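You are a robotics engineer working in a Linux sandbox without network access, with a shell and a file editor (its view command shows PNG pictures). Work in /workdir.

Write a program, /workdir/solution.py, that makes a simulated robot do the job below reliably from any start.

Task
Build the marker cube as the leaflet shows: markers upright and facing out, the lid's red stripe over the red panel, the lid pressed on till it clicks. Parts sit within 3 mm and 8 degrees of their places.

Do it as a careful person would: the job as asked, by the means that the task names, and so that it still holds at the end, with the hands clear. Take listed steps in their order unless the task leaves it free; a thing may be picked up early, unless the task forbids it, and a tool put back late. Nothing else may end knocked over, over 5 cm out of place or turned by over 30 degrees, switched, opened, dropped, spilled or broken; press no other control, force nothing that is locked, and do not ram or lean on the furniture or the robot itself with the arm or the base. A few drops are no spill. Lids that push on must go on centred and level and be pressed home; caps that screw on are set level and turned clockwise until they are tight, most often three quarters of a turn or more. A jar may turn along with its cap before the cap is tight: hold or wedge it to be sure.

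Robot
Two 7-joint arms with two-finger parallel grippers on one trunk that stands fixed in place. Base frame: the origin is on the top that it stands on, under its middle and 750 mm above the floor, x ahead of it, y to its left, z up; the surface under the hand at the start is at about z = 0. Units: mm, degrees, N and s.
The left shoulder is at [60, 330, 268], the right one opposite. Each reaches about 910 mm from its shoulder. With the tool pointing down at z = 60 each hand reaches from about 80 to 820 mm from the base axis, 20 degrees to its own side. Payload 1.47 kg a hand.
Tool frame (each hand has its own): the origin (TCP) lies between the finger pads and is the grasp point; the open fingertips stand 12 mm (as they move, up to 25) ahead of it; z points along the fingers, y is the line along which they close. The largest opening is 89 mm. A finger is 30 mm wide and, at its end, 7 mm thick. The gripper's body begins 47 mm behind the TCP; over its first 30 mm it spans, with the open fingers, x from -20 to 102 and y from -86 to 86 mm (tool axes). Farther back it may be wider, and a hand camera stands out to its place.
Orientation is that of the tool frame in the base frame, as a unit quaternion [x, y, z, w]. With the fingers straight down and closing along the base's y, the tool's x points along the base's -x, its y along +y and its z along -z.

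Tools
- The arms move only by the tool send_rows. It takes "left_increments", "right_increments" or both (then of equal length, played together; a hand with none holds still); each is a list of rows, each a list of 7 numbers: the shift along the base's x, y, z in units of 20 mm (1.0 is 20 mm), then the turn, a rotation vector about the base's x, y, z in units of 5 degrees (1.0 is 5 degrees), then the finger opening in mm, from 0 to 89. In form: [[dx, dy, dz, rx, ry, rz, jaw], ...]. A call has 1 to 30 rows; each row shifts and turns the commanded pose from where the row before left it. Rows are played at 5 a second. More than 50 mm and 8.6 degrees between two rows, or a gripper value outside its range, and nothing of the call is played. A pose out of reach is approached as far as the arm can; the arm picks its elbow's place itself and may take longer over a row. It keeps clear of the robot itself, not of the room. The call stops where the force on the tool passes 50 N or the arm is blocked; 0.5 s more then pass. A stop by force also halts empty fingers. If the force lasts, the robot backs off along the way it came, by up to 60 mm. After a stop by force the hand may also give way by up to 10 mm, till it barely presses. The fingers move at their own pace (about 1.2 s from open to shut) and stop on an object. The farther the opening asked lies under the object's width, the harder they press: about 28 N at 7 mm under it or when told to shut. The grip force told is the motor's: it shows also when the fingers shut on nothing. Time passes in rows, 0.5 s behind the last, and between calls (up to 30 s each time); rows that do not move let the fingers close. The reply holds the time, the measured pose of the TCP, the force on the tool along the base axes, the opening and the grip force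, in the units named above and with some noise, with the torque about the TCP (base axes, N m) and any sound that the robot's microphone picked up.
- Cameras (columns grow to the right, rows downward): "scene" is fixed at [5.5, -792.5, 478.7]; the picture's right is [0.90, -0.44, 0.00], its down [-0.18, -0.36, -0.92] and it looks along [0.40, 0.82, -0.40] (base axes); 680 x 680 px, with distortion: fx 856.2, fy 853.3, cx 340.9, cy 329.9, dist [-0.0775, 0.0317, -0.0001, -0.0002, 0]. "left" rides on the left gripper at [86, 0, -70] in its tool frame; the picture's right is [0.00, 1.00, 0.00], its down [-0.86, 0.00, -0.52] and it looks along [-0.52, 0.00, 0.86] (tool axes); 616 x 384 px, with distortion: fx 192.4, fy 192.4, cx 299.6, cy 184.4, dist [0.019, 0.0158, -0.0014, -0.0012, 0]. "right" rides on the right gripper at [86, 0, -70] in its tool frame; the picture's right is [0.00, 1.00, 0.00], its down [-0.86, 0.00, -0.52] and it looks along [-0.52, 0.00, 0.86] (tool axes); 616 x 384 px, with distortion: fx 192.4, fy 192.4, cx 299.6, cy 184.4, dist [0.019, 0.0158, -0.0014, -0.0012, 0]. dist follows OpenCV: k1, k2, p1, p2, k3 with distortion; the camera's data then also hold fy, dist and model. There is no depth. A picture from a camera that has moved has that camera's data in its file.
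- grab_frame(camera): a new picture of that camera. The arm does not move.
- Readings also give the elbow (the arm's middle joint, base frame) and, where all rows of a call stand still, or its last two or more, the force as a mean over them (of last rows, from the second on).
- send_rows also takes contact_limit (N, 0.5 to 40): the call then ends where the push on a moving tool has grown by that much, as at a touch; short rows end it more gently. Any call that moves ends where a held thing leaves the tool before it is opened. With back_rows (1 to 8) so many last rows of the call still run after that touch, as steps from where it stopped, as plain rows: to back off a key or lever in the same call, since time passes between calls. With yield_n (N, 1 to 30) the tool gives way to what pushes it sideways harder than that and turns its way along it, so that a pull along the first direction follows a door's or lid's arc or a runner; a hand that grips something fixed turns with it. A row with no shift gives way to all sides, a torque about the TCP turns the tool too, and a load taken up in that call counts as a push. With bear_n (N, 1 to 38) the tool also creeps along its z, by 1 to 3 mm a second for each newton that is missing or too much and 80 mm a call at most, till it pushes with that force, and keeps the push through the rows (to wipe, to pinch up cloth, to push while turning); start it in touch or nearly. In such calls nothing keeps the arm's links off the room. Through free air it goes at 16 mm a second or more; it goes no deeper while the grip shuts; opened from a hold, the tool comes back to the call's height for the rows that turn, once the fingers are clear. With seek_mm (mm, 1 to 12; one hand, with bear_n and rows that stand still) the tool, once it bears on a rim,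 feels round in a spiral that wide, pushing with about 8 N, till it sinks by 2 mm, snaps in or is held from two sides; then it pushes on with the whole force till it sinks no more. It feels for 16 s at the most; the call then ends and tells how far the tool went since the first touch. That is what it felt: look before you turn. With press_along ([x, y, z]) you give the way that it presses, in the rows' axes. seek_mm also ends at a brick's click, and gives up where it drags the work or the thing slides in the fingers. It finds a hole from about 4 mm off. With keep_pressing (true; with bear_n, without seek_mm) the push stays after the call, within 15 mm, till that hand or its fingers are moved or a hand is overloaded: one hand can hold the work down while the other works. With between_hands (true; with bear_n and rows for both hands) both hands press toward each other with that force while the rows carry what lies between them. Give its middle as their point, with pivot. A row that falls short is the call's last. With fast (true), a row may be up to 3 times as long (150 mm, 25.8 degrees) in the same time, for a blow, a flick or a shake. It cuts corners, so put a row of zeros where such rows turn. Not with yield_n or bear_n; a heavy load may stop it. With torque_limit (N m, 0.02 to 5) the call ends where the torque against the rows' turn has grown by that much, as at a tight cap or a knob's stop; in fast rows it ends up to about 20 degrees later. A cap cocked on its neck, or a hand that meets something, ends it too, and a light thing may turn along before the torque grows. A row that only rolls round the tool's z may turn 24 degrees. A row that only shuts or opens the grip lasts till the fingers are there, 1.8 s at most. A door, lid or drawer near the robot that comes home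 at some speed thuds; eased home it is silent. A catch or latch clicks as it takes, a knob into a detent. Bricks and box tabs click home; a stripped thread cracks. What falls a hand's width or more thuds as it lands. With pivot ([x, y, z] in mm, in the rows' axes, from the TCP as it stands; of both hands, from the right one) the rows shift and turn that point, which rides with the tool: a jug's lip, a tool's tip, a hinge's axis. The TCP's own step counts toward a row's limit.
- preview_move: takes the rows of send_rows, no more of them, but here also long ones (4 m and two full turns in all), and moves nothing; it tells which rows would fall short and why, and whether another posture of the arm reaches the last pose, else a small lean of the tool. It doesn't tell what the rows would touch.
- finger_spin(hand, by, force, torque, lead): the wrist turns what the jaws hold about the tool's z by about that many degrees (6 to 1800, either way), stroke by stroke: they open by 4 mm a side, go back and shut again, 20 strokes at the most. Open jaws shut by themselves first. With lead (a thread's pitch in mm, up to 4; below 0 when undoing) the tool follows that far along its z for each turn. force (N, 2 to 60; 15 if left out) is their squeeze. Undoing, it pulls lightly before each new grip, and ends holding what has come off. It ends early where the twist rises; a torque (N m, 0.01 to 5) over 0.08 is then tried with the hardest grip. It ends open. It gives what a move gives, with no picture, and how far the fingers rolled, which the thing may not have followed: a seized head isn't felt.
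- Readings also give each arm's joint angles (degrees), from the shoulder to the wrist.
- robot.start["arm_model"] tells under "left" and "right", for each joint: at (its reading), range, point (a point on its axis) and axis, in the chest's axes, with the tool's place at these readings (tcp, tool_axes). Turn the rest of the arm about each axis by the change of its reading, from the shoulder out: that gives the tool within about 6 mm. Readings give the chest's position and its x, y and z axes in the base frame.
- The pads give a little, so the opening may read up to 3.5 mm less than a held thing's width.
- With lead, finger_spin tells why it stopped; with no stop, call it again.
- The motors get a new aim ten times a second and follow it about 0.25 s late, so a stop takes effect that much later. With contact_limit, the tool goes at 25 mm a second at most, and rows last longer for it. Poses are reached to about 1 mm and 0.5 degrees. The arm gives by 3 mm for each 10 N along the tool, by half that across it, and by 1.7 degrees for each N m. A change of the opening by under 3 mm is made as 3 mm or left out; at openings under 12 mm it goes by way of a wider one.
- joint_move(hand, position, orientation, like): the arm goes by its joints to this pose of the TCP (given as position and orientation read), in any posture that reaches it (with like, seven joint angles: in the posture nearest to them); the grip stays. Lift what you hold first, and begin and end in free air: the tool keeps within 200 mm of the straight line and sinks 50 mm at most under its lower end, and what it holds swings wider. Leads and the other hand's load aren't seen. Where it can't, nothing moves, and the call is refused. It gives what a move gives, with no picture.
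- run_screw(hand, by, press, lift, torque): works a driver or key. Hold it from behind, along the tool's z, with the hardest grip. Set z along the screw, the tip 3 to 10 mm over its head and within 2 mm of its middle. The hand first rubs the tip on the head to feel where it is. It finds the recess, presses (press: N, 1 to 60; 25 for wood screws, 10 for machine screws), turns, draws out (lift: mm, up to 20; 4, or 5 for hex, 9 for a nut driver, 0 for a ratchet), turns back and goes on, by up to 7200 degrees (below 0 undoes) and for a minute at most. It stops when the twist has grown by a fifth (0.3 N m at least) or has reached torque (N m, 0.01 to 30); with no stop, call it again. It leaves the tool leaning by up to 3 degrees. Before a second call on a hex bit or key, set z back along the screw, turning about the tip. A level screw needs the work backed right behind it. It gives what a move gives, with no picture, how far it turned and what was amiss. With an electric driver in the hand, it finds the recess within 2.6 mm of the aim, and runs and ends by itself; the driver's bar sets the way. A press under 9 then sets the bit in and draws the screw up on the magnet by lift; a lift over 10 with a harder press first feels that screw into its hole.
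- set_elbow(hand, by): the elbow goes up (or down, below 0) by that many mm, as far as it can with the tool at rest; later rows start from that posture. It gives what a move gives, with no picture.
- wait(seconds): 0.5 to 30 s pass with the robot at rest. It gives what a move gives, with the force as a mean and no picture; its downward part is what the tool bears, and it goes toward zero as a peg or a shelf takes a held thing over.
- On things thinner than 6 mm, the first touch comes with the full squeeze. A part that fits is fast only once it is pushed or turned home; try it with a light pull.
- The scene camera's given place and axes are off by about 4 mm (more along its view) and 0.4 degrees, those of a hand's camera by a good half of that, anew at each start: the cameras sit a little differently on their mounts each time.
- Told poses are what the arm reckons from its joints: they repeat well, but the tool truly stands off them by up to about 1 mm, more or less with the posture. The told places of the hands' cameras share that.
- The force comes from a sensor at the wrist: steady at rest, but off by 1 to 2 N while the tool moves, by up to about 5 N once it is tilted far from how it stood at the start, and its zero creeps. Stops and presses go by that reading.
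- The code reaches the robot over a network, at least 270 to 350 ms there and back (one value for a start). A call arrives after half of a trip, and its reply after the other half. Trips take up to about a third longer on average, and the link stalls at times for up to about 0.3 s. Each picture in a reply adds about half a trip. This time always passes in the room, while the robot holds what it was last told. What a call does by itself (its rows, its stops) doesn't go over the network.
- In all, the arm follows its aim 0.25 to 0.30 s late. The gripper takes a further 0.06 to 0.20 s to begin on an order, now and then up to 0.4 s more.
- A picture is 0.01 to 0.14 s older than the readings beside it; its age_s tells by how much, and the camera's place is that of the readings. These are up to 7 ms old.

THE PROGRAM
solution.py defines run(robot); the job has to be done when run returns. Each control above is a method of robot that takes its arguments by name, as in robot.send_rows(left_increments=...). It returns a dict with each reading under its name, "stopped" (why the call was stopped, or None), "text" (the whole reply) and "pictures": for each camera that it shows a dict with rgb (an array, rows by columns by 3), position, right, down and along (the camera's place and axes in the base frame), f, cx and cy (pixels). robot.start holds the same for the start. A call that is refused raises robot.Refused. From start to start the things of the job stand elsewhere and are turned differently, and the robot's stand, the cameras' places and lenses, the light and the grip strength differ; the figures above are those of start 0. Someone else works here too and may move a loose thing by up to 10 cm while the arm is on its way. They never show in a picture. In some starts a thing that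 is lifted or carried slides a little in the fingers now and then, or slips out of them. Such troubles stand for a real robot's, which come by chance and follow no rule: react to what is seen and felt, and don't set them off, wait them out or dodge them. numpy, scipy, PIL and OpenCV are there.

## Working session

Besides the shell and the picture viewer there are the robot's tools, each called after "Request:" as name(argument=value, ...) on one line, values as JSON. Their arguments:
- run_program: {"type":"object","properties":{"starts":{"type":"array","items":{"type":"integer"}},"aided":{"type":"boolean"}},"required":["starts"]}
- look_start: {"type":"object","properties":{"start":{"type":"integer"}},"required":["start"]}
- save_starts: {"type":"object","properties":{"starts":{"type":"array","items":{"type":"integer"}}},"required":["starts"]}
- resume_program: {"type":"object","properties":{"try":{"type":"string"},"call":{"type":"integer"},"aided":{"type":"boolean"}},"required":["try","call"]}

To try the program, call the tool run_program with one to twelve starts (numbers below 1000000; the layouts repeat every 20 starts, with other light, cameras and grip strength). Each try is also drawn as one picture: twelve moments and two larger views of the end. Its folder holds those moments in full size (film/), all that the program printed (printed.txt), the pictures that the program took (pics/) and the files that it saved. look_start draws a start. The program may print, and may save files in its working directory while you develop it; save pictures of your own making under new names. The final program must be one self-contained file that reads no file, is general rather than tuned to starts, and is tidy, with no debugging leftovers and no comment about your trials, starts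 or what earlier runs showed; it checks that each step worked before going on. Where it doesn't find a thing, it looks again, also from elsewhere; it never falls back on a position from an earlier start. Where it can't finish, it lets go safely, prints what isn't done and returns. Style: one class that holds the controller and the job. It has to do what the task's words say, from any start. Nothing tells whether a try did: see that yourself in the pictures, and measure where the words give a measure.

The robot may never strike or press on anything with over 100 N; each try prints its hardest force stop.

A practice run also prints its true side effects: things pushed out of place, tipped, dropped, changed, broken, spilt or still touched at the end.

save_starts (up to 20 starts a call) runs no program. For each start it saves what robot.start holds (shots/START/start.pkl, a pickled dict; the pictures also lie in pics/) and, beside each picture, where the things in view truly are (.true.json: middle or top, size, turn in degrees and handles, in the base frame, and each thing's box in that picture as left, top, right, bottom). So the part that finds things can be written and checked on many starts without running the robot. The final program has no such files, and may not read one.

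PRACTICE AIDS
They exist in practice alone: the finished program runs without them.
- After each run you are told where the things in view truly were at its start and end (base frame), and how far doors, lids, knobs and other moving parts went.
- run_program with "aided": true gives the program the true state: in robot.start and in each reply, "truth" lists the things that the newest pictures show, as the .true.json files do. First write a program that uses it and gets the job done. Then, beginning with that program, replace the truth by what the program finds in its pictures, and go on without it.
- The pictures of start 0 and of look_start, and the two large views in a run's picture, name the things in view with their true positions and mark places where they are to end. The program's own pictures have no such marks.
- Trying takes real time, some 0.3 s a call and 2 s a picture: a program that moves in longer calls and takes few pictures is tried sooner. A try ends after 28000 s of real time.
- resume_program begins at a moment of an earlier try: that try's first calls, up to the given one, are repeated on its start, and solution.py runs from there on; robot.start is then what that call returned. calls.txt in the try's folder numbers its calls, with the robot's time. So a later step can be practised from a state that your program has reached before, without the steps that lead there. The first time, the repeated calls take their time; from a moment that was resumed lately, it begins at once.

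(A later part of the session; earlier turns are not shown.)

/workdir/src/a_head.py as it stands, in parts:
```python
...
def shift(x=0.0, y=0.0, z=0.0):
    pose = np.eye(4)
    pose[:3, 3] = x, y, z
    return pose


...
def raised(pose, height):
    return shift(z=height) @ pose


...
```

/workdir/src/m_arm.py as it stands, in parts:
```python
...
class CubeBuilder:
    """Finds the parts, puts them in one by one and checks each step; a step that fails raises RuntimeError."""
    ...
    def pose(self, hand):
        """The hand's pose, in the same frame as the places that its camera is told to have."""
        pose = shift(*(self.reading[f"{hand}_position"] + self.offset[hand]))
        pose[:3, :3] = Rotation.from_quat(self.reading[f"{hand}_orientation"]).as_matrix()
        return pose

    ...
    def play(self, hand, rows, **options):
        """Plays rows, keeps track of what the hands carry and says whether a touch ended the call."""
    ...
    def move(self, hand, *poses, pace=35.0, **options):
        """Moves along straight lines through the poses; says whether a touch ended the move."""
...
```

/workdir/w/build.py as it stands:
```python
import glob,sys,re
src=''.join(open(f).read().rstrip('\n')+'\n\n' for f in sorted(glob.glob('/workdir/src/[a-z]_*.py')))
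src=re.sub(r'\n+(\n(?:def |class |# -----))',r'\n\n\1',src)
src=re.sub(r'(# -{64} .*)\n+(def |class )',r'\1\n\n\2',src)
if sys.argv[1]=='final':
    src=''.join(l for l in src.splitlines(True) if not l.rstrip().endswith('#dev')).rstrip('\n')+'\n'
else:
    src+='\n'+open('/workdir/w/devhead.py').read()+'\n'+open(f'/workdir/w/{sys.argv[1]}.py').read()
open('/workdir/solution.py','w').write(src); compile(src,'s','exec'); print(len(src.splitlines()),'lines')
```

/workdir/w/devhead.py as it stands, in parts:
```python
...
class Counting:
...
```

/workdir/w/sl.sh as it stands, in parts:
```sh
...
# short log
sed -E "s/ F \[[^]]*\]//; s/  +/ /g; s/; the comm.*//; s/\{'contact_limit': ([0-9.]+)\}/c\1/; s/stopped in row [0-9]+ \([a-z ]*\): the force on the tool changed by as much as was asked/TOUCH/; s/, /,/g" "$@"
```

View /tmp/a.png

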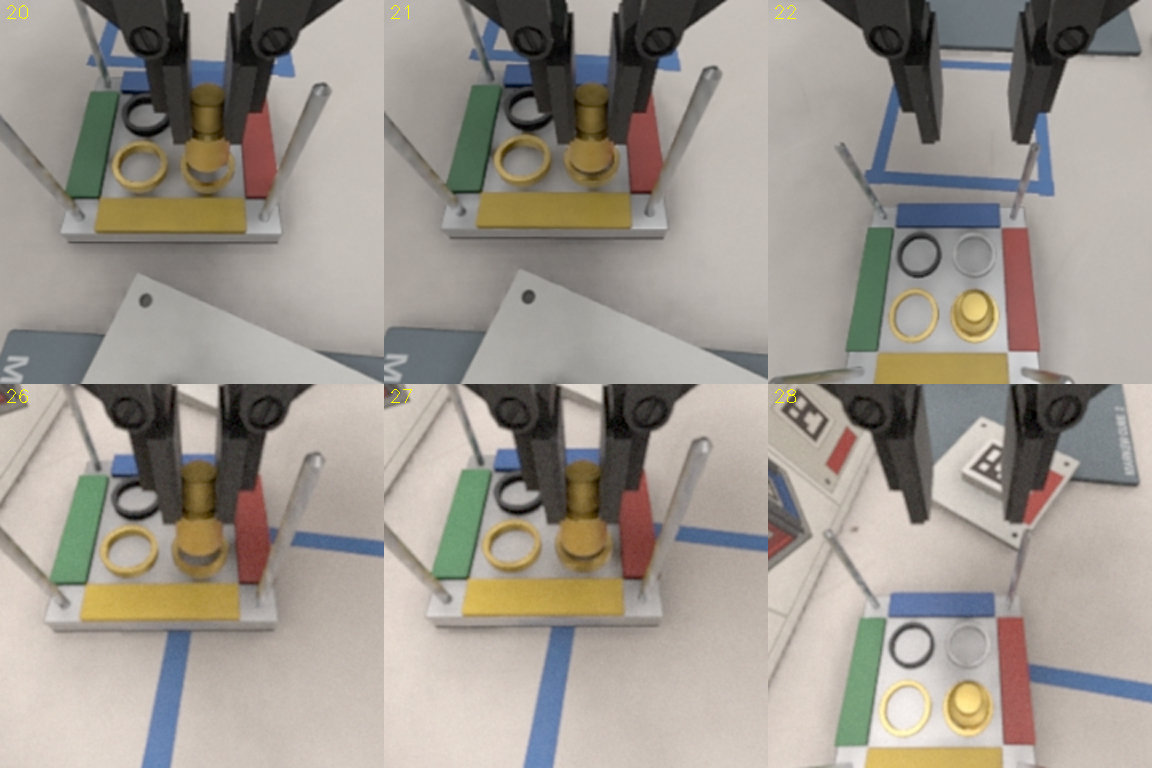

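```bash
cd /workdir; awk '/TROUBLE.*seat/{exit} /====/{f=1} f' runs/013_start201/log.txt | grep  "^  mv\|INSERT" | sed -E "s/ J \[[^]]*\]//; s/  +/ /g; s/; the comm.*//; s/\{'contact_limit': ([0-9.]+)\}/c\1/; s/stopped in row ([0-9]+) \([a-z ]*\): the force on the tool changed by as much as was asked/TOUCH\1/" | tail -28; sed -n 52,56p runs/013_start201/calls.txt | cut -c1-400
```

```text
 mv41 l t122 [290.3 249.6 146.7] y-192 e [-0.4 0.2 1.2 -0.2 -0.1 -0.1] F [0.4 0.5 0.2] o 88.8 0.0 
 mv43 l t125 [355.3 235.4 81.9] y-190 e [ 0.8 -0.6 -0.6 0.2 -0. 0.2] F [ 0.2 0.8 -0.4] o 27.6 0.1 
 mv45 l t126 [353.4 236.2 76.6] y-191 e [-0.7 -0.1 0.3 0.2 -0.1 -0. ] F [-0.2 0.1 -0.4] o 27.6 0.1 
 mv46 l t128 [354.7 237.2 59.6] y-191 e [ 0.6 0.9 0.3 -0.4 0.2 -0. ] F [ 0. 0.2 -0.1] o 27.6 0.0 c6 
 mv47 l t130 [354.6 237.1 59.6] y-191 e [ 0.5 0.8 0.3 -0.5 0. -0. ] F [0. 0. 0.1] o 14.0 26.4 
 mv48 l t132 [355. 236.6 79.4] y-191 e [ 0.4 -0.5 -0.2 0. 0. 0. ] F [ 0.4 0.1 -0.9] o 14.0 27.2 
 mv49 l t135 [298.3 -23.4 169.1] y-267 e [-0.2 0.4 -0.8 0. -0.2 -0.3] F [ 0. 0.2 -1.1] o 14.0 26.6 
 mv51 l t138 [302.4 -88.8 83.3] y-267 e [ 0.3 -0.3 0.7 0.2 -0. 0.1] F [-0.1 0.7 -1.1] o 14.0 27.0 
 mv53 l t140 [302.1 -88.5 79.9] y-267 e [-0.3 -0.1 -0. 0.2 -0. 0. ] F [ 0.1 0. -1.1] o 14.0 26.6 
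 mv54 l t142 [302.8 -87.9 72.1] y-267 e [0.4 0.7 8.7 0. 0. 0. ] F [ 0. 0.1 -1. ] o 14.0 26.4 c6 TOUCH5
INSERT brass weight 0 height 5.16 [-0.5 0.6]
 mv55 l t143 [301.8 -89.5 78.6] y-267 e [-0.6 -0.9 -0.3 0. 0. 0. ] F [ 0.1 0. -1.1] o 14.0 26.1 
 mv57 l t146 [302.8 -87.6 71.5] y-267 e [0.5 0.6 8.1 0. 0. 0. ] F [ 0.3 0.3 -1.3] o 14.0 26.2 c6 TOUCH5
INSERT brass weight 1 height 4.58 [-0.45 0.66]
 mv58 l t147 [301.6 -87.8 78.3] y-267 e [-0.7 0.4 -0.6 0. 0. 0. ] F [ 0.2 0.3 -1.1] o 14.0 26.8 
 mv59 l t148 [303.8 -90.2 72.5] y-267 e [ 1.2 -1.2 9.1 0. 0. 0. ] F [-0.3 0.7 0.2] o 14.0 26.5 c6 TOUCH5
INSERT brass weight 2 height 5.58 [2.33 0.79]
 mv60 l t150 [301.1 -88.3 78.5] y-267 e [-1.5 0.7 -0.4 0. 0. 0. ] F [ 0.1 -0.2 -1.5] o 14.0 26.3 
 mv61 l t151 [304.1 -89.3 72.3] y-267 e [ 1. -0.9 8.9 -0.2 -0.1 -0.1] F [-0.6 0.2 0.7] o 14.0 26.8 c6 TOUCH5
INSERT brass weight 3 height 5.38 [1.81 1.37]
 mv62 l t152 [302.4 -87.1 78.5] y-267 e [-0.6 1.1 -0.4 0. 0. 0. ] F [ 0.2 0.4 -1.5] o 14.0 26.8 
 mv63 l t154 [303.3 -87.6 70.9] y-267 e [ 0.5 -0.2 7.5 0.1 0.1 -0. ] F [-0.3 0.4 -1. ] o 14.0 26.4 c6 TOUCH5
INSERT brass weight 4 height 3.98 [-0.15 1.09]
 mv64 l t156 [302.8 -87.7 79.4] y-267 e [-0. -0.2 0.5 -0.1 -0.1 0. ] F [ 0.4 0.5 -1.1] o 14.0 26.1 
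 mv65 l t157 [302.2 -87.5 65.6] y-267 e [ 0.2 -0.2 2.2 0. 0. 0. ] F [-0.8 0.7 3.3] o 14.0 26.2 c6 
INSERT brass weight 5 height -1.32 [-0.5 0.13]
 mv66 l t159 [302.2 -87.4 65.5] y-267 e [ 0.2 -0.1 2.1 0. 0. 0. ] F [0.4 0.4 0. ] o 27.9 0.0 
 mv67 l t161 [298. -21.9 143.9] y-267 e [-0.4 0.6 -1.6 0. 0. 0. ] F [ 0.2 0. -0.1] o 27.9 0.0 
52 138.4 s grab_frame
53 140.2 s send_rows
54 141.9 s send_rows
55 143.1 s send_rows
56 143.4 s grab_frame
```

```bash
cd /workdir; cat > w/x7.py <<'EOF'
def run(robot):
    s=CubeBuilder(Counting(robot)); s.jaw['left']=4.; h='left'
    R=s.pose(h); R[:3,3]=0; c=np.array([302.2,-87.5,0])
    for dx,dy,f in ((1,0,8),(0,1.2,8),(-1.5,0,8),(1,-1.5,8),(2,2,8),(0,-1.2,4),(-1.2,1,4),(1.5,0,4)):
        s.move(h,raised(s.pose(h),79-s.pose(h)[2,3])); g=shift(*c)@shift(dx,dy,0)@R
        s.move(h,raised(g,76)); s.move(h,raised(g,62),contact_limit=4,pace=4); p0=s.pose(h)[:3,3]; t=s.reading['time']
        s.play(h,[[0]*6+[4.]],bear_n=f,seek_mm=3)
        print((dx,dy,f),(p0-c).round(1),(s.pose(h)[:3,3]-c).round(1),s.reading['left_ft_force'],round(s.reading['time']-t),s.reading['stopped'])
    print(s.reading['text'][-500:])
EOF
python w/build.py x7
```

```text
1358 lines
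```

Request:
resume_program(try="013_start201", call=54, aided=true)

```text
start 201: the program ran to its end; ended at 223 s after 32 calls; force stops 0; side effects: mc weight0 is still touched; picture: runs/014_start201/film.png
truly, at the start (base frame, mm): cube base middle [283.0, -71.0, 51.0], turned 93.0 degrees; brass weight middle [354.0, 236.0, 28.0], turned -71.0 degrees; brass weight middle [319.0, 295.0, 28.0], turned -126.0 degrees; steel weight middle [226.0, 175.0, 28.0], turned -67.0 degrees; corner post middle [400.0, 374.0, 48.0], turned -90.0 degrees; corner post middle [400.0, 318.0, 48.0], turned -90.0 degrees; corner post middle [400.0, 262.0, 48.0], turned -90.0 degrees; corner post middle [400.0, 206.0, 48.0], turned -90.0 degrees; red marker panel middle [370.0, -358.0, 45.0], turned -90.0 degrees; blue marker panel middle [260.0, -358.0, 45.0], turned -90.0 degrees; green marker panel middle [425.0, -358.0, 45.0], turned -90.0 degrees; yellow marker panel middle [315.0, -358.0, 45.0], turned -90.0 degrees; cube lid middle [308.0, -215.0, 19.0], turned -19.0 degrees; kitting board middle [340.0, -290.0, 11.0], turned -90.0 degrees; violet test lamp middle [486.0, -536.0, 42.0], turned 142.0 degrees; leaflet middle [575.0, 0.0, 133.0], turned -90.0 degrees
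truly, at the end (base frame, mm): cube base middle [281.0, -69.0, 51.0], turned 94.0 degrees; brass weight middle [301.0, -86.0, 34.0], turned -134.0 degrees; brass weight middle [319.0, 295.0, 28.0], turned -126.0 degrees; steel weight middle [226.0, 175.0, 28.0], turned -67.0 degrees; corner post middle [400.0, 374.0, 48.0], turned -90.0 degrees; corner post middle [400.0, 318.0, 48.0], turned -90.0 degrees; corner post middle [400.0, 262.0, 48.0], turned -90.0 degrees; corner post middle [400.0, 206.0, 48.0], turned -90.0 degrees; red marker panel middle [370.0, -358.0, 45.0], turned -90.0 degrees; blue marker panel middle [260.0, -358.0, 45.0], turned -90.0 degrees; green marker panel middle [425.0, -358.0, 45.0], turned -90.0 degrees; yellow marker panel middle [315.0, -358.0, 45.0], turned -90.0 degrees; cube lid middle [308.0, -215.0, 19.0], turned -19.0 degrees; kitting board middle [340.0, -290.0, 11.0], turned -90.0 degrees; leaflet middle [575.0, 0.0, 133.0], turned -90.0 degrees; grey lead middle [126.0, -644.0, 11.0]
truly, parts that move: test lamp switch turns from -7 (shut) to 7 (open) degrees: 7 at the start, 7 to 7 on the way, 7 at the end
(1, 0, 8) [ 0.9  0.  72.1] [ 0.6 -0.8 65.5] [0.1, 0.4, 0.1] 2 stopped in row 1 (left hand): it sank and bears again, or is held from two sides; the commanded pose is now the measured one
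(0, 1.2, 8) [ 0.5  1.4 72.5] [ 1.1 -2.5 66. ] [-0.2, 0.7, 0.8] 6 stopped in row 1 (left hand): it sank and bears again, or is held from two sides; the commanded pose is now the measured one
(-1.5, 0, 8) [-0.5 -0.3 71.6] [-2.7 -1.8 65.3] [0.6, -0.2, 1.1] 7 stopped in row 1 (left hand): it sank and bears again, or is held from two sides; the commanded pose is now the measured one
(1, -1.5, 8) [ 1.5 -2.1 72.4] [ 8.9  0.8 71. ] [0.4, 0.0, 3.6] 8 None
(2, 2, 8) [ 2.6  1.6 71. ] [-0.9  2.7 64. ] [-0.6, -0.1, 1.2] 7 stopped in row 1 (left hand): it sank and bears again, or is held from two sides; the commanded pose is now the measured one
(0, -1.2, 4) [-0.3 -1.8 70.9] [-1.   2.  63.7] [0.0, 0.5, 0.1] 8 stopped in row 1 (left hand): it sank and bears again, or is held from two sides; the commanded pose is now the measured one
(-1.2, 1, 4) [-0.5  0.4 70.7] [-1.6  2.7 63.9] [0.2, -0.4, 0.5] 5 stopped in row 1 (left hand): it sank and bears again, or is held from two sides; the commanded pose is now the measured one
(1.5, 0, 4) [ 2.   0.  70.9] [-0.4  2.7 64.1] [-0.8, 0.5, 0.5] 8 stopped in row 1 (left hand): it sank and bears again, or is held from two sides; the commanded pose is now the measured one
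.01]
right_opening: 88.8
right_grasp_force: 0.1
right_joint angles: [-14.4, -43.1, -20.6, 131.7, -14.1, 89.9, -89.5]
right_elbow: [-104.1, -307.1, 516.1]
left joints allow a turn about the tool's z of: [130.0, -130.0]
the left tool went since the first touch: [-2.4, 2.6, -6.9]
chest position: [0.1, 0.2, 268.1]
chest axes: [[1.0, 0.0, 0.0], [0.0, 1.0, 0.0], [0.0, 0.0, 1.0]]
stopped in row 1 (left hand): it sank and bears again, or is held from two sides; the commanded pose is now the measured one
```

```bash
cd /workdir && ls -la . src w && wc -l src/*.py && cat w/build.py w/devhead.py w/full.py
```

```text
.:
total 104
drwxr-xr-x  8 agent agent  4096 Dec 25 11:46 .
drwxr-xr-x 22 root  root   4096 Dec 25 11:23 ..
drwxr-xr-x  2 agent agent  4096 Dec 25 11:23 pics
drwxr-xr-x 39 agent agent  4096 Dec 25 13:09 runs
drwxr-xr-x 22 agent agent  4096 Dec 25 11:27 shots
-rw-r--r--  1 agent agent 67500 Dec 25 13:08 solution.py
drwxr-xr-x  2 agent agent  4096 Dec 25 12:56 src
drwxr-xr-x  3 agent agent  4096 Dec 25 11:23 start0
drwxr-xr-x  3 agent agent  4096 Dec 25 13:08 w

src:
total 92
drwxr-xr-x 2 agent agent  4096 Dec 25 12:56 .
drwxr-xr-x 8 agent agent  4096 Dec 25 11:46 ..
-rw-r--r-- 1 agent agent  2284 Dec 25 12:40 a_head.py
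-rw-r--r-- 1 agent agent  2988 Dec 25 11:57 b_shapes.py
-rw-r--r-- 1 agent agent  5658 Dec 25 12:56 c_parts.py
-rw-r--r-- 1 agent agent  3851 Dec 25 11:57 d_rays.py
-rw-r--r-- 1 agent agent  9911 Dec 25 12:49 e_see.py
-rw-r--r-- 1 agent agent   895 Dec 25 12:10 f_grip.py
-rw-r--r-- 1 agent agent  8811 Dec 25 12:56 g_find.py
-rw-r--r-- 1 agent agent  6841 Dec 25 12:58 h_plan.py
-rw-r--r-- 1 agent agent 11408 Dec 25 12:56 m_arm.py
-rw-r--r-- 1 agent agent 12442 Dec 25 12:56 n_job.py

w:
total 15732
drwxr-xr-x 3 agent agent    4096 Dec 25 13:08 .
drwxr-xr-x 8 agent agent    4096 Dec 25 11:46 ..
drwxr-xr-x 2 agent agent    4096 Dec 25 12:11 __pycache__
-rw-r--r-- 1 agent agent 2043573 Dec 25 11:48 a.png
-rw-r--r-- 1 agent agent     581 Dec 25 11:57 build.py
-rw-r--r-- 1 agent agent     747 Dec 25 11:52 cmap.py
-rw-r--r-- 1 agent agent    3006 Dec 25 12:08 core.py
-rw-r--r-- 1 agent agent    1514 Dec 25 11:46 cstat.py
-rw-r--r-- 1 agent agent    1734 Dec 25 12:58 devhead.py
-rw-r--r-- 1 agent agent    5058 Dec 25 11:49 dims.py
-rw-r--r-- 1 agent agent    1418 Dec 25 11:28 e1.py
-rw-r--r-- 1 agent agent    1784 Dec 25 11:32 e2.py
-rw-r--r-- 1 agent agent    1959 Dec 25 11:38 e3.py
-rw-r--r-- 1 agent agent     999 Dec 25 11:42 e4.py
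-rw-r--r-- 1 agent agent    1757 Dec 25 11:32 exlib.py
-rw-r--r-- 1 agent agent    1154 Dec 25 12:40 f1.py
-rw-r--r-- 1 agent agent     867 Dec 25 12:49 f2.py
-rw-r--r-- 1 agent agent      57 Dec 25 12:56 full.py
-rw-r--r-- 1 agent agent     624 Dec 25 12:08 lv.py
-rw-r--r-- 1 agent agent     742 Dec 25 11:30 mont.py
-rw-r--r-- 1 agent agent     961 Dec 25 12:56 p1.py
-rw-r--r-- 1 agent agent    1103 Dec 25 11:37 rect.py
-rw-r--r-- 1 agent agent 4289081 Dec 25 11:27 scenes0.png
-rw-r--r-- 1 agent agent 4073713 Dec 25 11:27 scenes1.png
-rw-r--r-- 1 agent agent 4182639 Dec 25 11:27 scenes2.png
-rw-r--r-- 1 agent agent 1365064 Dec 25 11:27 scenes3.png
-rwxr-xr-x 1 agent agent     232 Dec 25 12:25 sl.sh
-rw-r--r-- 1 agent agent    1111 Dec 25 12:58 sum.py
-rw-r--r-- 1 agent agent     718 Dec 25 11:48 t1.py
-rw-r--r-- 1 agent agent     684 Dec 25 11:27 truth.py
-rw-r--r-- 1 agent agent     571 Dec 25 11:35 vw.py
-rw-r--r-- 1 agent agent    4625 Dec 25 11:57 x1.py
-rw-r--r-- 1 agent agent     999 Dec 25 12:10 x2.py
-rw-r--r-- 1 agent agent    2033 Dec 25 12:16 x3.py
-rw-r--r-- 1 agent agent    1203 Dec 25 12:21 x4.py
-rw-r--r-- 1 agent agent     737 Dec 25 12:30 x5.py
-rw-r--r-- 1 agent agent     661 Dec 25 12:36 x6.py
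-rw-r--r-- 1 agent agent     671 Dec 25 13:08 x7.py
   91 src/a_head.py
   65 src/b_shapes.py
  111 src/c_parts.py
   85 src/d_rays.py
  189 src/e_see.py
   21 src/f_grip.py
  170 src/g_find.py
  125 src/h_plan.py
  225 src/m_arm.py
  234 src/n_job.py
 1316 total
import glob,sys,re
src=''.join(open(f).read().rstrip('\n')+'\n\n' for f in sorted(glob.glob('/workdir/src/[a-z]_*.py')))
src=re.sub(r'\n+(\n(?:def |class |# -----))',r'\n\n\1',src)
src=re.sub(r'(# -{64} .*)\n+(def |class )',r'\1\n\n\2',src)
if sys.argv[1]=='final':
    src=''.join(l for l in src.splitlines(True) if not l.rstrip().endswith('#dev')).rstrip('\n')+'\n'
else:
    src+='\n'+open('/workdir/w/devhead.py').read()+'\n'+open(f'/workdir/w/{sys.argv[1]}.py').read()
open('/workdir/solution.py','w').write(src); compile(src,'s','exec'); print(len(src.splitlines()),'lines')
import pickle as _pk, time as _time
np.set_printoptions(precision=2,suppress=True,linewidth=200)
_LOG=[None,0]; _TRUTH=[None]
def log(*a):
    if _LOG[0] is None: _LOG[0]=open('log.txt','a')
    print(*[round(x,2) if isinstance(x,float) else x for x in a],file=_LOG[0],flush=True)
def P(p):
    if p is None: return None
    return '(%.2f %.2f %.2f y%.1f t%.1f)'%(*p[:3,3],bearing(p[:,0]),tilt(p))
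def log_move(s,hand,opt):
    r=s.reading; e=step_between(getattr(s,'goal',s.pose(hand)),s.pose(hand))
    log('  mv%d %s t%.0f'%(s.robot.n if hasattr(s.robot,'n') else 0,hand[0],r['time']),np.array(r[hand+'_position']),'y%.0f'%tool_yaw(s.pose(hand)),'e',e.round(1),'F',np.array(r[hand+'_ft_force']),'o',r[hand+'_opening'],r[hand+'_grasp_force'],'J',np.round(r[hand+'_joint angles']).astype(int).tolist(),opt or '',r['stopped'] or '',*[(k,v) for k,v in r.items() if 'sound' in k or 'heard' in k])
def log_view(s,hand,view,picture):
    _LOG[1]+=1
    _pk.dump(dict(truth=_TRUTH[0],picture=picture,camera=view.camera,tool=view.gripper.pose,opening=s.opening(hand),hand=hand,loads=[(l.name,l.pose) for l in view.loads],
        bodies=[(b.name,b.pose,getattr(b,'mounted',0)) for b in [s.base,*s.parts]]),open('v%03d.pkl'%_LOG[1],'wb'))
    log('  view',_LOG[1],hand)
class Counting:
    def __init__(s,r): s.r=r; s.n=0; s.start=r.start; s.Refused=r.Refused
    def __getattr__(s,k):
        f=getattr(s.r,k)
        def g(**kw):
            s.n+=1; r=f(**kw)
            if k=='grab_frame': _TRUTH[0]=r.get('truth')
            if k!='grab_frame': open('texts.txt','a').write('--%d %s\n%s\n'%(s.n,k,'\n'.join(l for l in r['text'].split('\n') if not l.startswith(('left_','right_','chest','time')))))
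            return r
        return g
def run(robot):
    CubeBuilder(Counting(robot)).build()
```

```bash
cd /workdir && cat src/a_head.py src/b_shapes.py src/c_parts.py src/d_rays.py
```

```text
"""Builds the marker cube with two arms, guided by the hand cameras.

Units are mm, degrees and N. A pose is a 4 x 4 matrix in the robot's base frame.
"""
from itertools import product
from types import SimpleNamespace

import cv2
import numpy as np
from scipy.spatial.transform import Rotation


# ---------------------------------------------------------------- poses

UP = np.array([0.0, 0.0, 1.0])


def shift(x=0.0, y=0.0, z=0.0):
    pose = np.eye(4)
    pose[:3, 3] = x, y, z
    return pose


def turn(x=0.0, y=0.0, z=0.0):
    """The pose that turns by a rotation vector."""
    pose = np.eye(4)
    pose[:3, :3] = Rotation.from_rotvec([x, y, z], degrees=True).as_matrix()
    return pose


def raised(pose, height):
    return shift(z=height) @ pose


def inverse(pose):
    result = np.eye(4)
    result[:3, :3] = pose[:3, :3].T
    result[:3, 3] = -pose[:3, 3] @ pose[:3, :3]
    return result


def apply(pose, points):
    return np.asarray(points, float) @ pose[:3, :3].T + pose[:3, 3]


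def nudged(pose, step):
    """The pose shifted by step[:3] and turned about its origin by step[3:], in base axes."""
    result = turn(*step[3:]) @ pose
    result[:3, 3] = pose[:3, 3] + step[:3]
    return result


def step_between(start, end):
    """The step with which nudged() takes start to end."""
    rotation = Rotation.from_matrix(end[:3, :3] @ start[:3, :3].T)
    return np.r_[end[:3, 3] - start[:3, 3], rotation.as_rotvec(degrees=True)]


def wrap(angle, period=360.0):
    return (angle + period / 2) % period - period / 2


def bearing(vector):
    return np.degrees(np.arctan2(vector[1], vector[0]))


def heading(angle):
    return np.array([np.cos(np.radians(angle)), np.sin(np.radians(angle)), 0.0])


def tilt(pose):
    return np.degrees(np.arccos(np.clip(pose[2, 2], -1, 1)))


def unit(vectors):
    return vectors / np.maximum(np.linalg.norm(vectors, axis=-1, keepdims=True), 1e-9)


def gap(a, b):
    """The level distance between two poses."""
    return np.linalg.norm(a[:2, 3] - b[:2, 3])


def tool_pose(position, yaw, pitch=0.0):
    """Fingers down, the camera looking toward yaw; a pitch swings the fingers that way too."""
    return shift(*position) @ turn(z=yaw) @ turn(y=180 - pitch)


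def tool_yaw(pose):
    return bearing(pose[:, 1]) - 90


# ---------------------------------------------------------------- shapes of the parts

GROUND, RED, GREEN, BLUE, YELLOW, DARK, LIGHT, UNSURE = range(8)


def box(colour, centre, size):
    return SimpleNamespace(colour=colour, centre=np.array(centre, float), half=np.array(size) / 2, bore=None)


def tube(colour, centre, diameter, height, bore=0.0):
    """An upright cylinder, hollow if it has a bore."""
    half = np.array([diameter, diameter, height]) / 2
    return SimpleNamespace(colour=colour, centre=np.array(centre, float), half=half, bore=bore / 2)


def spaced(half, spacing):
    count = max(1, round(2 * half / spacing))
    return ((np.arange(count) + 0.5) / count * 2 - 1) * half


def solid_edges(solid, spacing):
    """Points on a solid's edges, each followed by the edge's direction."""
    rows = []
    if solid.bore is None:
        for along in range(3):
            if solid.half[along] < 0.2:
                continue
            across = [axis for axis in range(3) if axis != along]
            for signs in product(*[(-1, 1) if solid.half[axis] > 0.2 else (0,) for axis in across]):
                for place in spaced(solid.half[along], spacing):
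                    offset = np.eye(3)[along] * place
                    offset[across] = solid.half[across] * signs
                    rows.append([*(solid.centre + offset), *np.eye(3)[along]])
        return rows
    for radius, end in product({solid.half[0], solid.bore} - {0}, (-1, 1) if solid.half[2] > 0.2 else (0,)):
        for angle in spaced(180, min(30, np.degrees(spacing / radius))):
            rows.append([*(solid.centre + radius * heading(angle) + end * solid.half[2] * UP), *heading(angle + 90)])
    return rows


def shape(solids, spacing=2.0):
    edges = np.array([row for solid in solids if solid.colour != UNSURE for row in solid_edges(solid, spacing)])
    low = np.min([solid.centre - solid.half for solid in solids], axis=0)
    high = np.max([solid.centre + solid.half for solid in solids], axis=0)
    return SimpleNamespace(solids=solids, edges=edges.reshape(-1, 6), spacing=spacing, low=low, high=high)


def marker(centre, across, up, side, rows):
    """A black square with white cells, printed on a face."""
    across, up = np.array(across, float), np.array(up, float)
    out, face, cell = np.cross(across, up), np.abs(across + up), side / 6
    solids = [box(DARK, centre, face * side + 0.02 * np.abs(out))]
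    for row, column in product(range(4), repeat=2):
        if rows[row][column] == "1":
            middle = centre + cell * ((column - 1.5) * across + (1.5 - row) * up)
            solids.append(box(LIGHT, middle, face * cell + 0.04 * np.abs(out)))
    return solids


def placed(solids, pose):
    """Copies of solids at a pose that is turned by quarter turns about z."""
    return [SimpleNamespace(colour=solid.colour, centre=apply(pose, solid.centre), bore=solid.bore,
                            half=abs(pose[:3, :3]) @ solid.half) for solid in solids]


DECK = 14.5            # height of the base plate, on which weights and posts stand
SILL_TOP = 18.5        # height of the coloured sills, on which the panels stand
ROD_TOP = 102.0
ROD_PITCH = 46.0       # rods, sills and panels lie this far from the middle
RING_PITCH = 18.0
POST_LENGTH = 80.0
PANEL_WIDTH, PANEL_HEIGHT = 82.0, 74.0
LID_PLATE, LID_HEIGHT, LID_KNOB = 8.0, 21.0, 48.0
BOARD = 8.0            # thickness of the kitting boards

SIDES = {RED: 0, BLUE: 90, GREEN: 180, YELLOW: 270}    # each side's turn from the red one, which faces -y
CORNERS = list(product((-1, 1), repeat=2))
RINGS = {(-1, -1): YELLOW, (-1, 1): YELLOW, (1, 1): DARK, (1, -1): UNSURE}
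MARKERS = {RED: ("0111", "0000", "1111", "0011"), GREEN: ("0111", "0101", "0001", "1011"),
           BLUE: ("1001", "1100", "1010", "1110"), YELLOW: ("1101", "0011", "1100", "1001")}


def base_shape():
    solids = [box(LIGHT, (0, 0, DECK / 2), (110, 110, DECK))]
    for colour, side in SIDES.items():
        centre = ROD_PITCH * heading(side - 90) + UP * (DECK + SILL_TOP) / 2
        solids.append(box(colour, centre, (*((18, 73) if side % 180 else (73, 18)), SILL_TOP - DECK)))
    for (x, y), colour in RINGS.items():
        solids.append(tube(colour, (x * RING_PITCH, y * RING_PITCH, DECK + 3), 28.7, 6, 22.9))
        solids.append(tube(UNSURE, (x * ROD_PITCH, y * ROD_PITCH, (DECK + ROD_TOP) / 2), 5, ROD_TOP - DECK))
    return shape(solids)


def weight_shape(colour):
    return shape([tube(colour, (0, 0, 12.5), 22, 25), tube(colour, (0, 0, 32.5), 14, 15)], 1.5)


def post_shape():
    solids = [box(DARK, (x * 5.9, y * 5.9, POST_LENGTH / 2), (6.2, 6.2, POST_LENGTH)) for x, y in CORNERS]
    return shape(solids + [box(DARK, (0, 0, POST_LENGTH / 2), (8.7, 8.7, POST_LENGTH))], 1.5)


def panel_shape(colour):
    """A panel stands on its origin; its marker faces -y."""
    middle = np.array([0, -2, PANEL_HEIGHT / 2])
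    return shape([box(colour, (0, 0, PANEL_HEIGHT / 2), (PANEL_WIDTH, 4, PANEL_HEIGHT)),
                  box(LIGHT, middle, (46.4, 0.01, 46.4)),
                  *marker(middle, (1, 0, 0), UP, 36, MARKERS[colour])])


def lid_shape():
    """The lid lies on its origin; its stripe is toward -y."""
    solids = [box(LIGHT, (0, 0, LID_PLATE / 2), (110, 110, LID_PLATE)),
              box(LIGHT, (0, 0, LID_HEIGHT / 2), (LID_KNOB, LID_KNOB, LID_HEIGHT)),
              box(RED, (0, -44, LID_PLATE), (64, 16, 0.02)),
              *marker(UP * LID_HEIGHT, (1, 0, 0), (0, 1, 0), 37.4, ("1011", "0000", "0110", "1111"))]
    holes = [tube(DARK, (x * ROD_PITCH, y * ROD_PITCH, LID_PLATE), 5.5, 0.02) for x, y in CORNERS]
    return shape(solids + holes)


def rails_shape():
    """The holder in which a panel stands on its board."""
    return shape([box(DARK, (0, side * 4.7, 7), (60, 4, 14)) for side in (-1, 1)])


NAMES = {RED: "red", GREEN: "green", BLUE: "blue", YELLOW: "yellow"}

# How each kind of part is taken from the top: its width there, the fingertips' height over its foot, the opening to
# come down with, the turns and pitches of the hand that fit it, and how far over its seat it first meets the cube.
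KINDS = {"weight": SimpleNamespace(width=14, tips=27, opening=28, turns=range(0, 360, 15), pitches=(0, -20, 20),
                                   entry=6),
         "post": SimpleNamespace(width=18, tips=52, opening=32, turns=range(0, 360, 90), pitches=(0, -20, 20),
                                 entry=ROD_TOP - DECK),
         "panel": SimpleNamespace(width=4, tips=46, opening=22, turns=(0, 180), pitches=(0, -20, 20, -35, 35),
                                  entry=DECK + POST_LENGTH - SILL_TOP),
         "lid": SimpleNamespace(width=LID_KNOB, tips=LID_PLATE + 1.5, opening=66, turns=range(0, 360, 90), pitches=(0,),
                                entry=ROD_TOP - DECK - POST_LENGTH)}

# How a part that lies is taken from the side: its width there, the opening, how far from its foot the fingers
# grip, and how far their tips pass its axis.
SIDE_GRIPS = {"weight": SimpleNamespace(width=22, opening=34, height=10, past=6),
              "post": SimpleNamespace(width=18, opening=32, height=25, past=5),
              "panel": SimpleNamespace(width=PANEL_WIDTH, opening=89, height=PANEL_HEIGHT / 2, past=2.5)}


def make_base():
    return SimpleNamespace(name="base", kind="base", colour=None, shape=base_shape(), pose=None)


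def make_part(name, kind, colour, part_shape):
    return SimpleNamespace(name=name, kind=kind, colour=colour, shape=part_shape, pose=None, seat=None,
                           mounted=False, lost=False, failures=[])


def make_parts():
    """The parts in the order in which they go in."""
    return [make_part("brass weight", "weight", YELLOW, weight_shape(YELLOW)),
            make_part("brass weight", "weight", YELLOW, weight_shape(YELLOW)),
            make_part("steel weight", "weight", DARK, weight_shape(DARK)),
            *(make_part("corner post", "post", DARK, post_shape()) for _ in CORNERS),
            *(make_part(f"{NAMES[colour]} panel", "panel", colour, panel_shape(colour))
              for colour in (YELLOW, GREEN, BLUE, RED)),
            make_part("lid", "lid", None, lid_shape())]


def seats(part):
    """The poses in the base at which a part may sit."""
    if part.kind == "weight":
        return [shift(x * RING_PITCH, y * RING_PITCH, DECK) for (x, y), ring in RINGS.items() if ring == part.colour]
    if part.kind == "post":
        return [shift(x * ROD_PITCH, y * ROD_PITCH, DECK) for x, y in CORNERS]
    if part.kind == "panel":
        return [turn(z=SIDES[part.colour]) @ shift(0, -ROD_PITCH, SILL_TOP)]
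    return [shift(z=DECK + POST_LENGTH)]


# ---------------------------------------------------------------- cameras and rays

def project(view, points, camera=None):
    """The pixels at which a view sees points; those behind or far beside it go far outside."""
    local = apply(inverse(view.camera if camera is None else camera), points)
    depth = np.maximum(local[..., 2], 1e-3)
    x, y = np.clip(local[..., 0] / depth, -3, 3), np.clip(local[..., 1] / depth, -3, 3)
    k1, k2, p1, p2, k3 = view.dist
    r2 = x * x + y * y
    gain = 1 + r2 * (k1 + r2 * (k2 + r2 * k3))
    pixels = np.stack([x * gain + 2 * p1 * x * y + p2 * (r2 + 2 * x * x),
                       y * gain + 2 * p2 * x * y + p1 * (r2 + 2 * y * y)], -1) * view.focal + view.centre
    pixels[(local[..., 2] < 5) | (r2 > 5)] = -1000
    return pixels


def in_picture(view, pixels, margin):
    size = np.array(view.rgb.shape[1::-1])
    return np.all((pixels >= margin) & (pixels <= size - 1 - margin), axis=-1)


def sample(image, pixels):
    """The image's values at an array of pixels, interpolated; zero outside."""
    flat = pixels.reshape(-1, 2).astype(np.float32)
    padded = np.resize(flat, (len(flat) // 256 + 1, 256, 2))
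    values = cv2.remap(image, padded, None, cv2.INTER_LINEAR)
    return values.reshape(-1, *image.shape[2:])[:len(flat)].reshape(pixels.shape[:-1] + image.shape[2:])


def slab_span(origin, rays, low, high):
    first, second = (low - origin) / rays, (high - origin) / rays
    return np.minimum(first, second).max(-1), np.maximum(first, second).min(-1)


def circle_span(origin, rays, radius):
    a = rays[:, 0] ** 2 + rays[:, 1] ** 2
    b = rays[:, :2] @ origin[:2]
    square = b * b - a * (origin[:2] @ origin[:2] - radius ** 2)
    root = np.sqrt(np.maximum(square, 0))
    return np.where(square > 0, (-b - root) / a, np.inf), (-b + root) / a


def first_hit(solid, origin, rays):
    """How far each ray goes till it meets a solid."""
    origin = origin - solid.centre
    if solid.bore is None:
        near, far = slab_span(origin, rays, -solid.half, solid.half)
    else:
        near, far = slab_span(origin[2:], rays[:, 2:], -solid.half[2], solid.half[2])
        enter, leave = circle_span(origin, rays, solid.half[0])
        near, far = np.maximum(near, enter), np.minimum(far, leave)
        if solid.bore:
            enter, leave = circle_span(origin, rays, solid.bore)
            near = np.where((enter < near) & (near < leave), leave, near)
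    return np.where((near < far) & (near > 0), near, np.inf)


def cast(bodies, origin, rays):
    """For each ray: the distance, the colour and the index of the body that it meets first."""
    distance, colour, owner = np.full(len(rays), np.inf), np.full(len(rays), GROUND), np.full(len(rays), -1)
    for index, body in enumerate(bodies):
        start = apply(inverse(body.pose), origin)
        local = rays @ body.pose[:3, :3] + 1e-12
        near, far = slab_span(start, local, body.shape.low, body.shape.high)
        chosen = np.flatnonzero((near < far) & (far > 0))
        for solid in body.shape.solids if len(chosen) else ():
            hit = first_hit(solid, start, local[chosen])
            closer = hit < distance[chosen]
            won = chosen[closer]
            distance[won], colour[won], owner[won] = hit[closer], solid.colour, index
    return distance, colour, owner


def pixel_rays(view, pixels):
    matrix = np.array([[view.focal[0], 0, view.centre[0]], [0, view.focal[1], view.centre[1]], [0, 0, 1]])
    flat = cv2.undistortPoints(pixels.reshape(-1, 1, 2).astype(float), matrix, view.dist).reshape(-1, 2)
    return unit(np.c_[flat, np.ones(len(flat))]) @ view.camera[:3, :3].T


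def told_camera(picture):
    pose = shift(*picture["position"])
    pose[:3, :3] = Rotation.from_matrix(np.array([picture[axis] for axis in ("right", "down", "along")]).T).as_matrix()
    return pose
```

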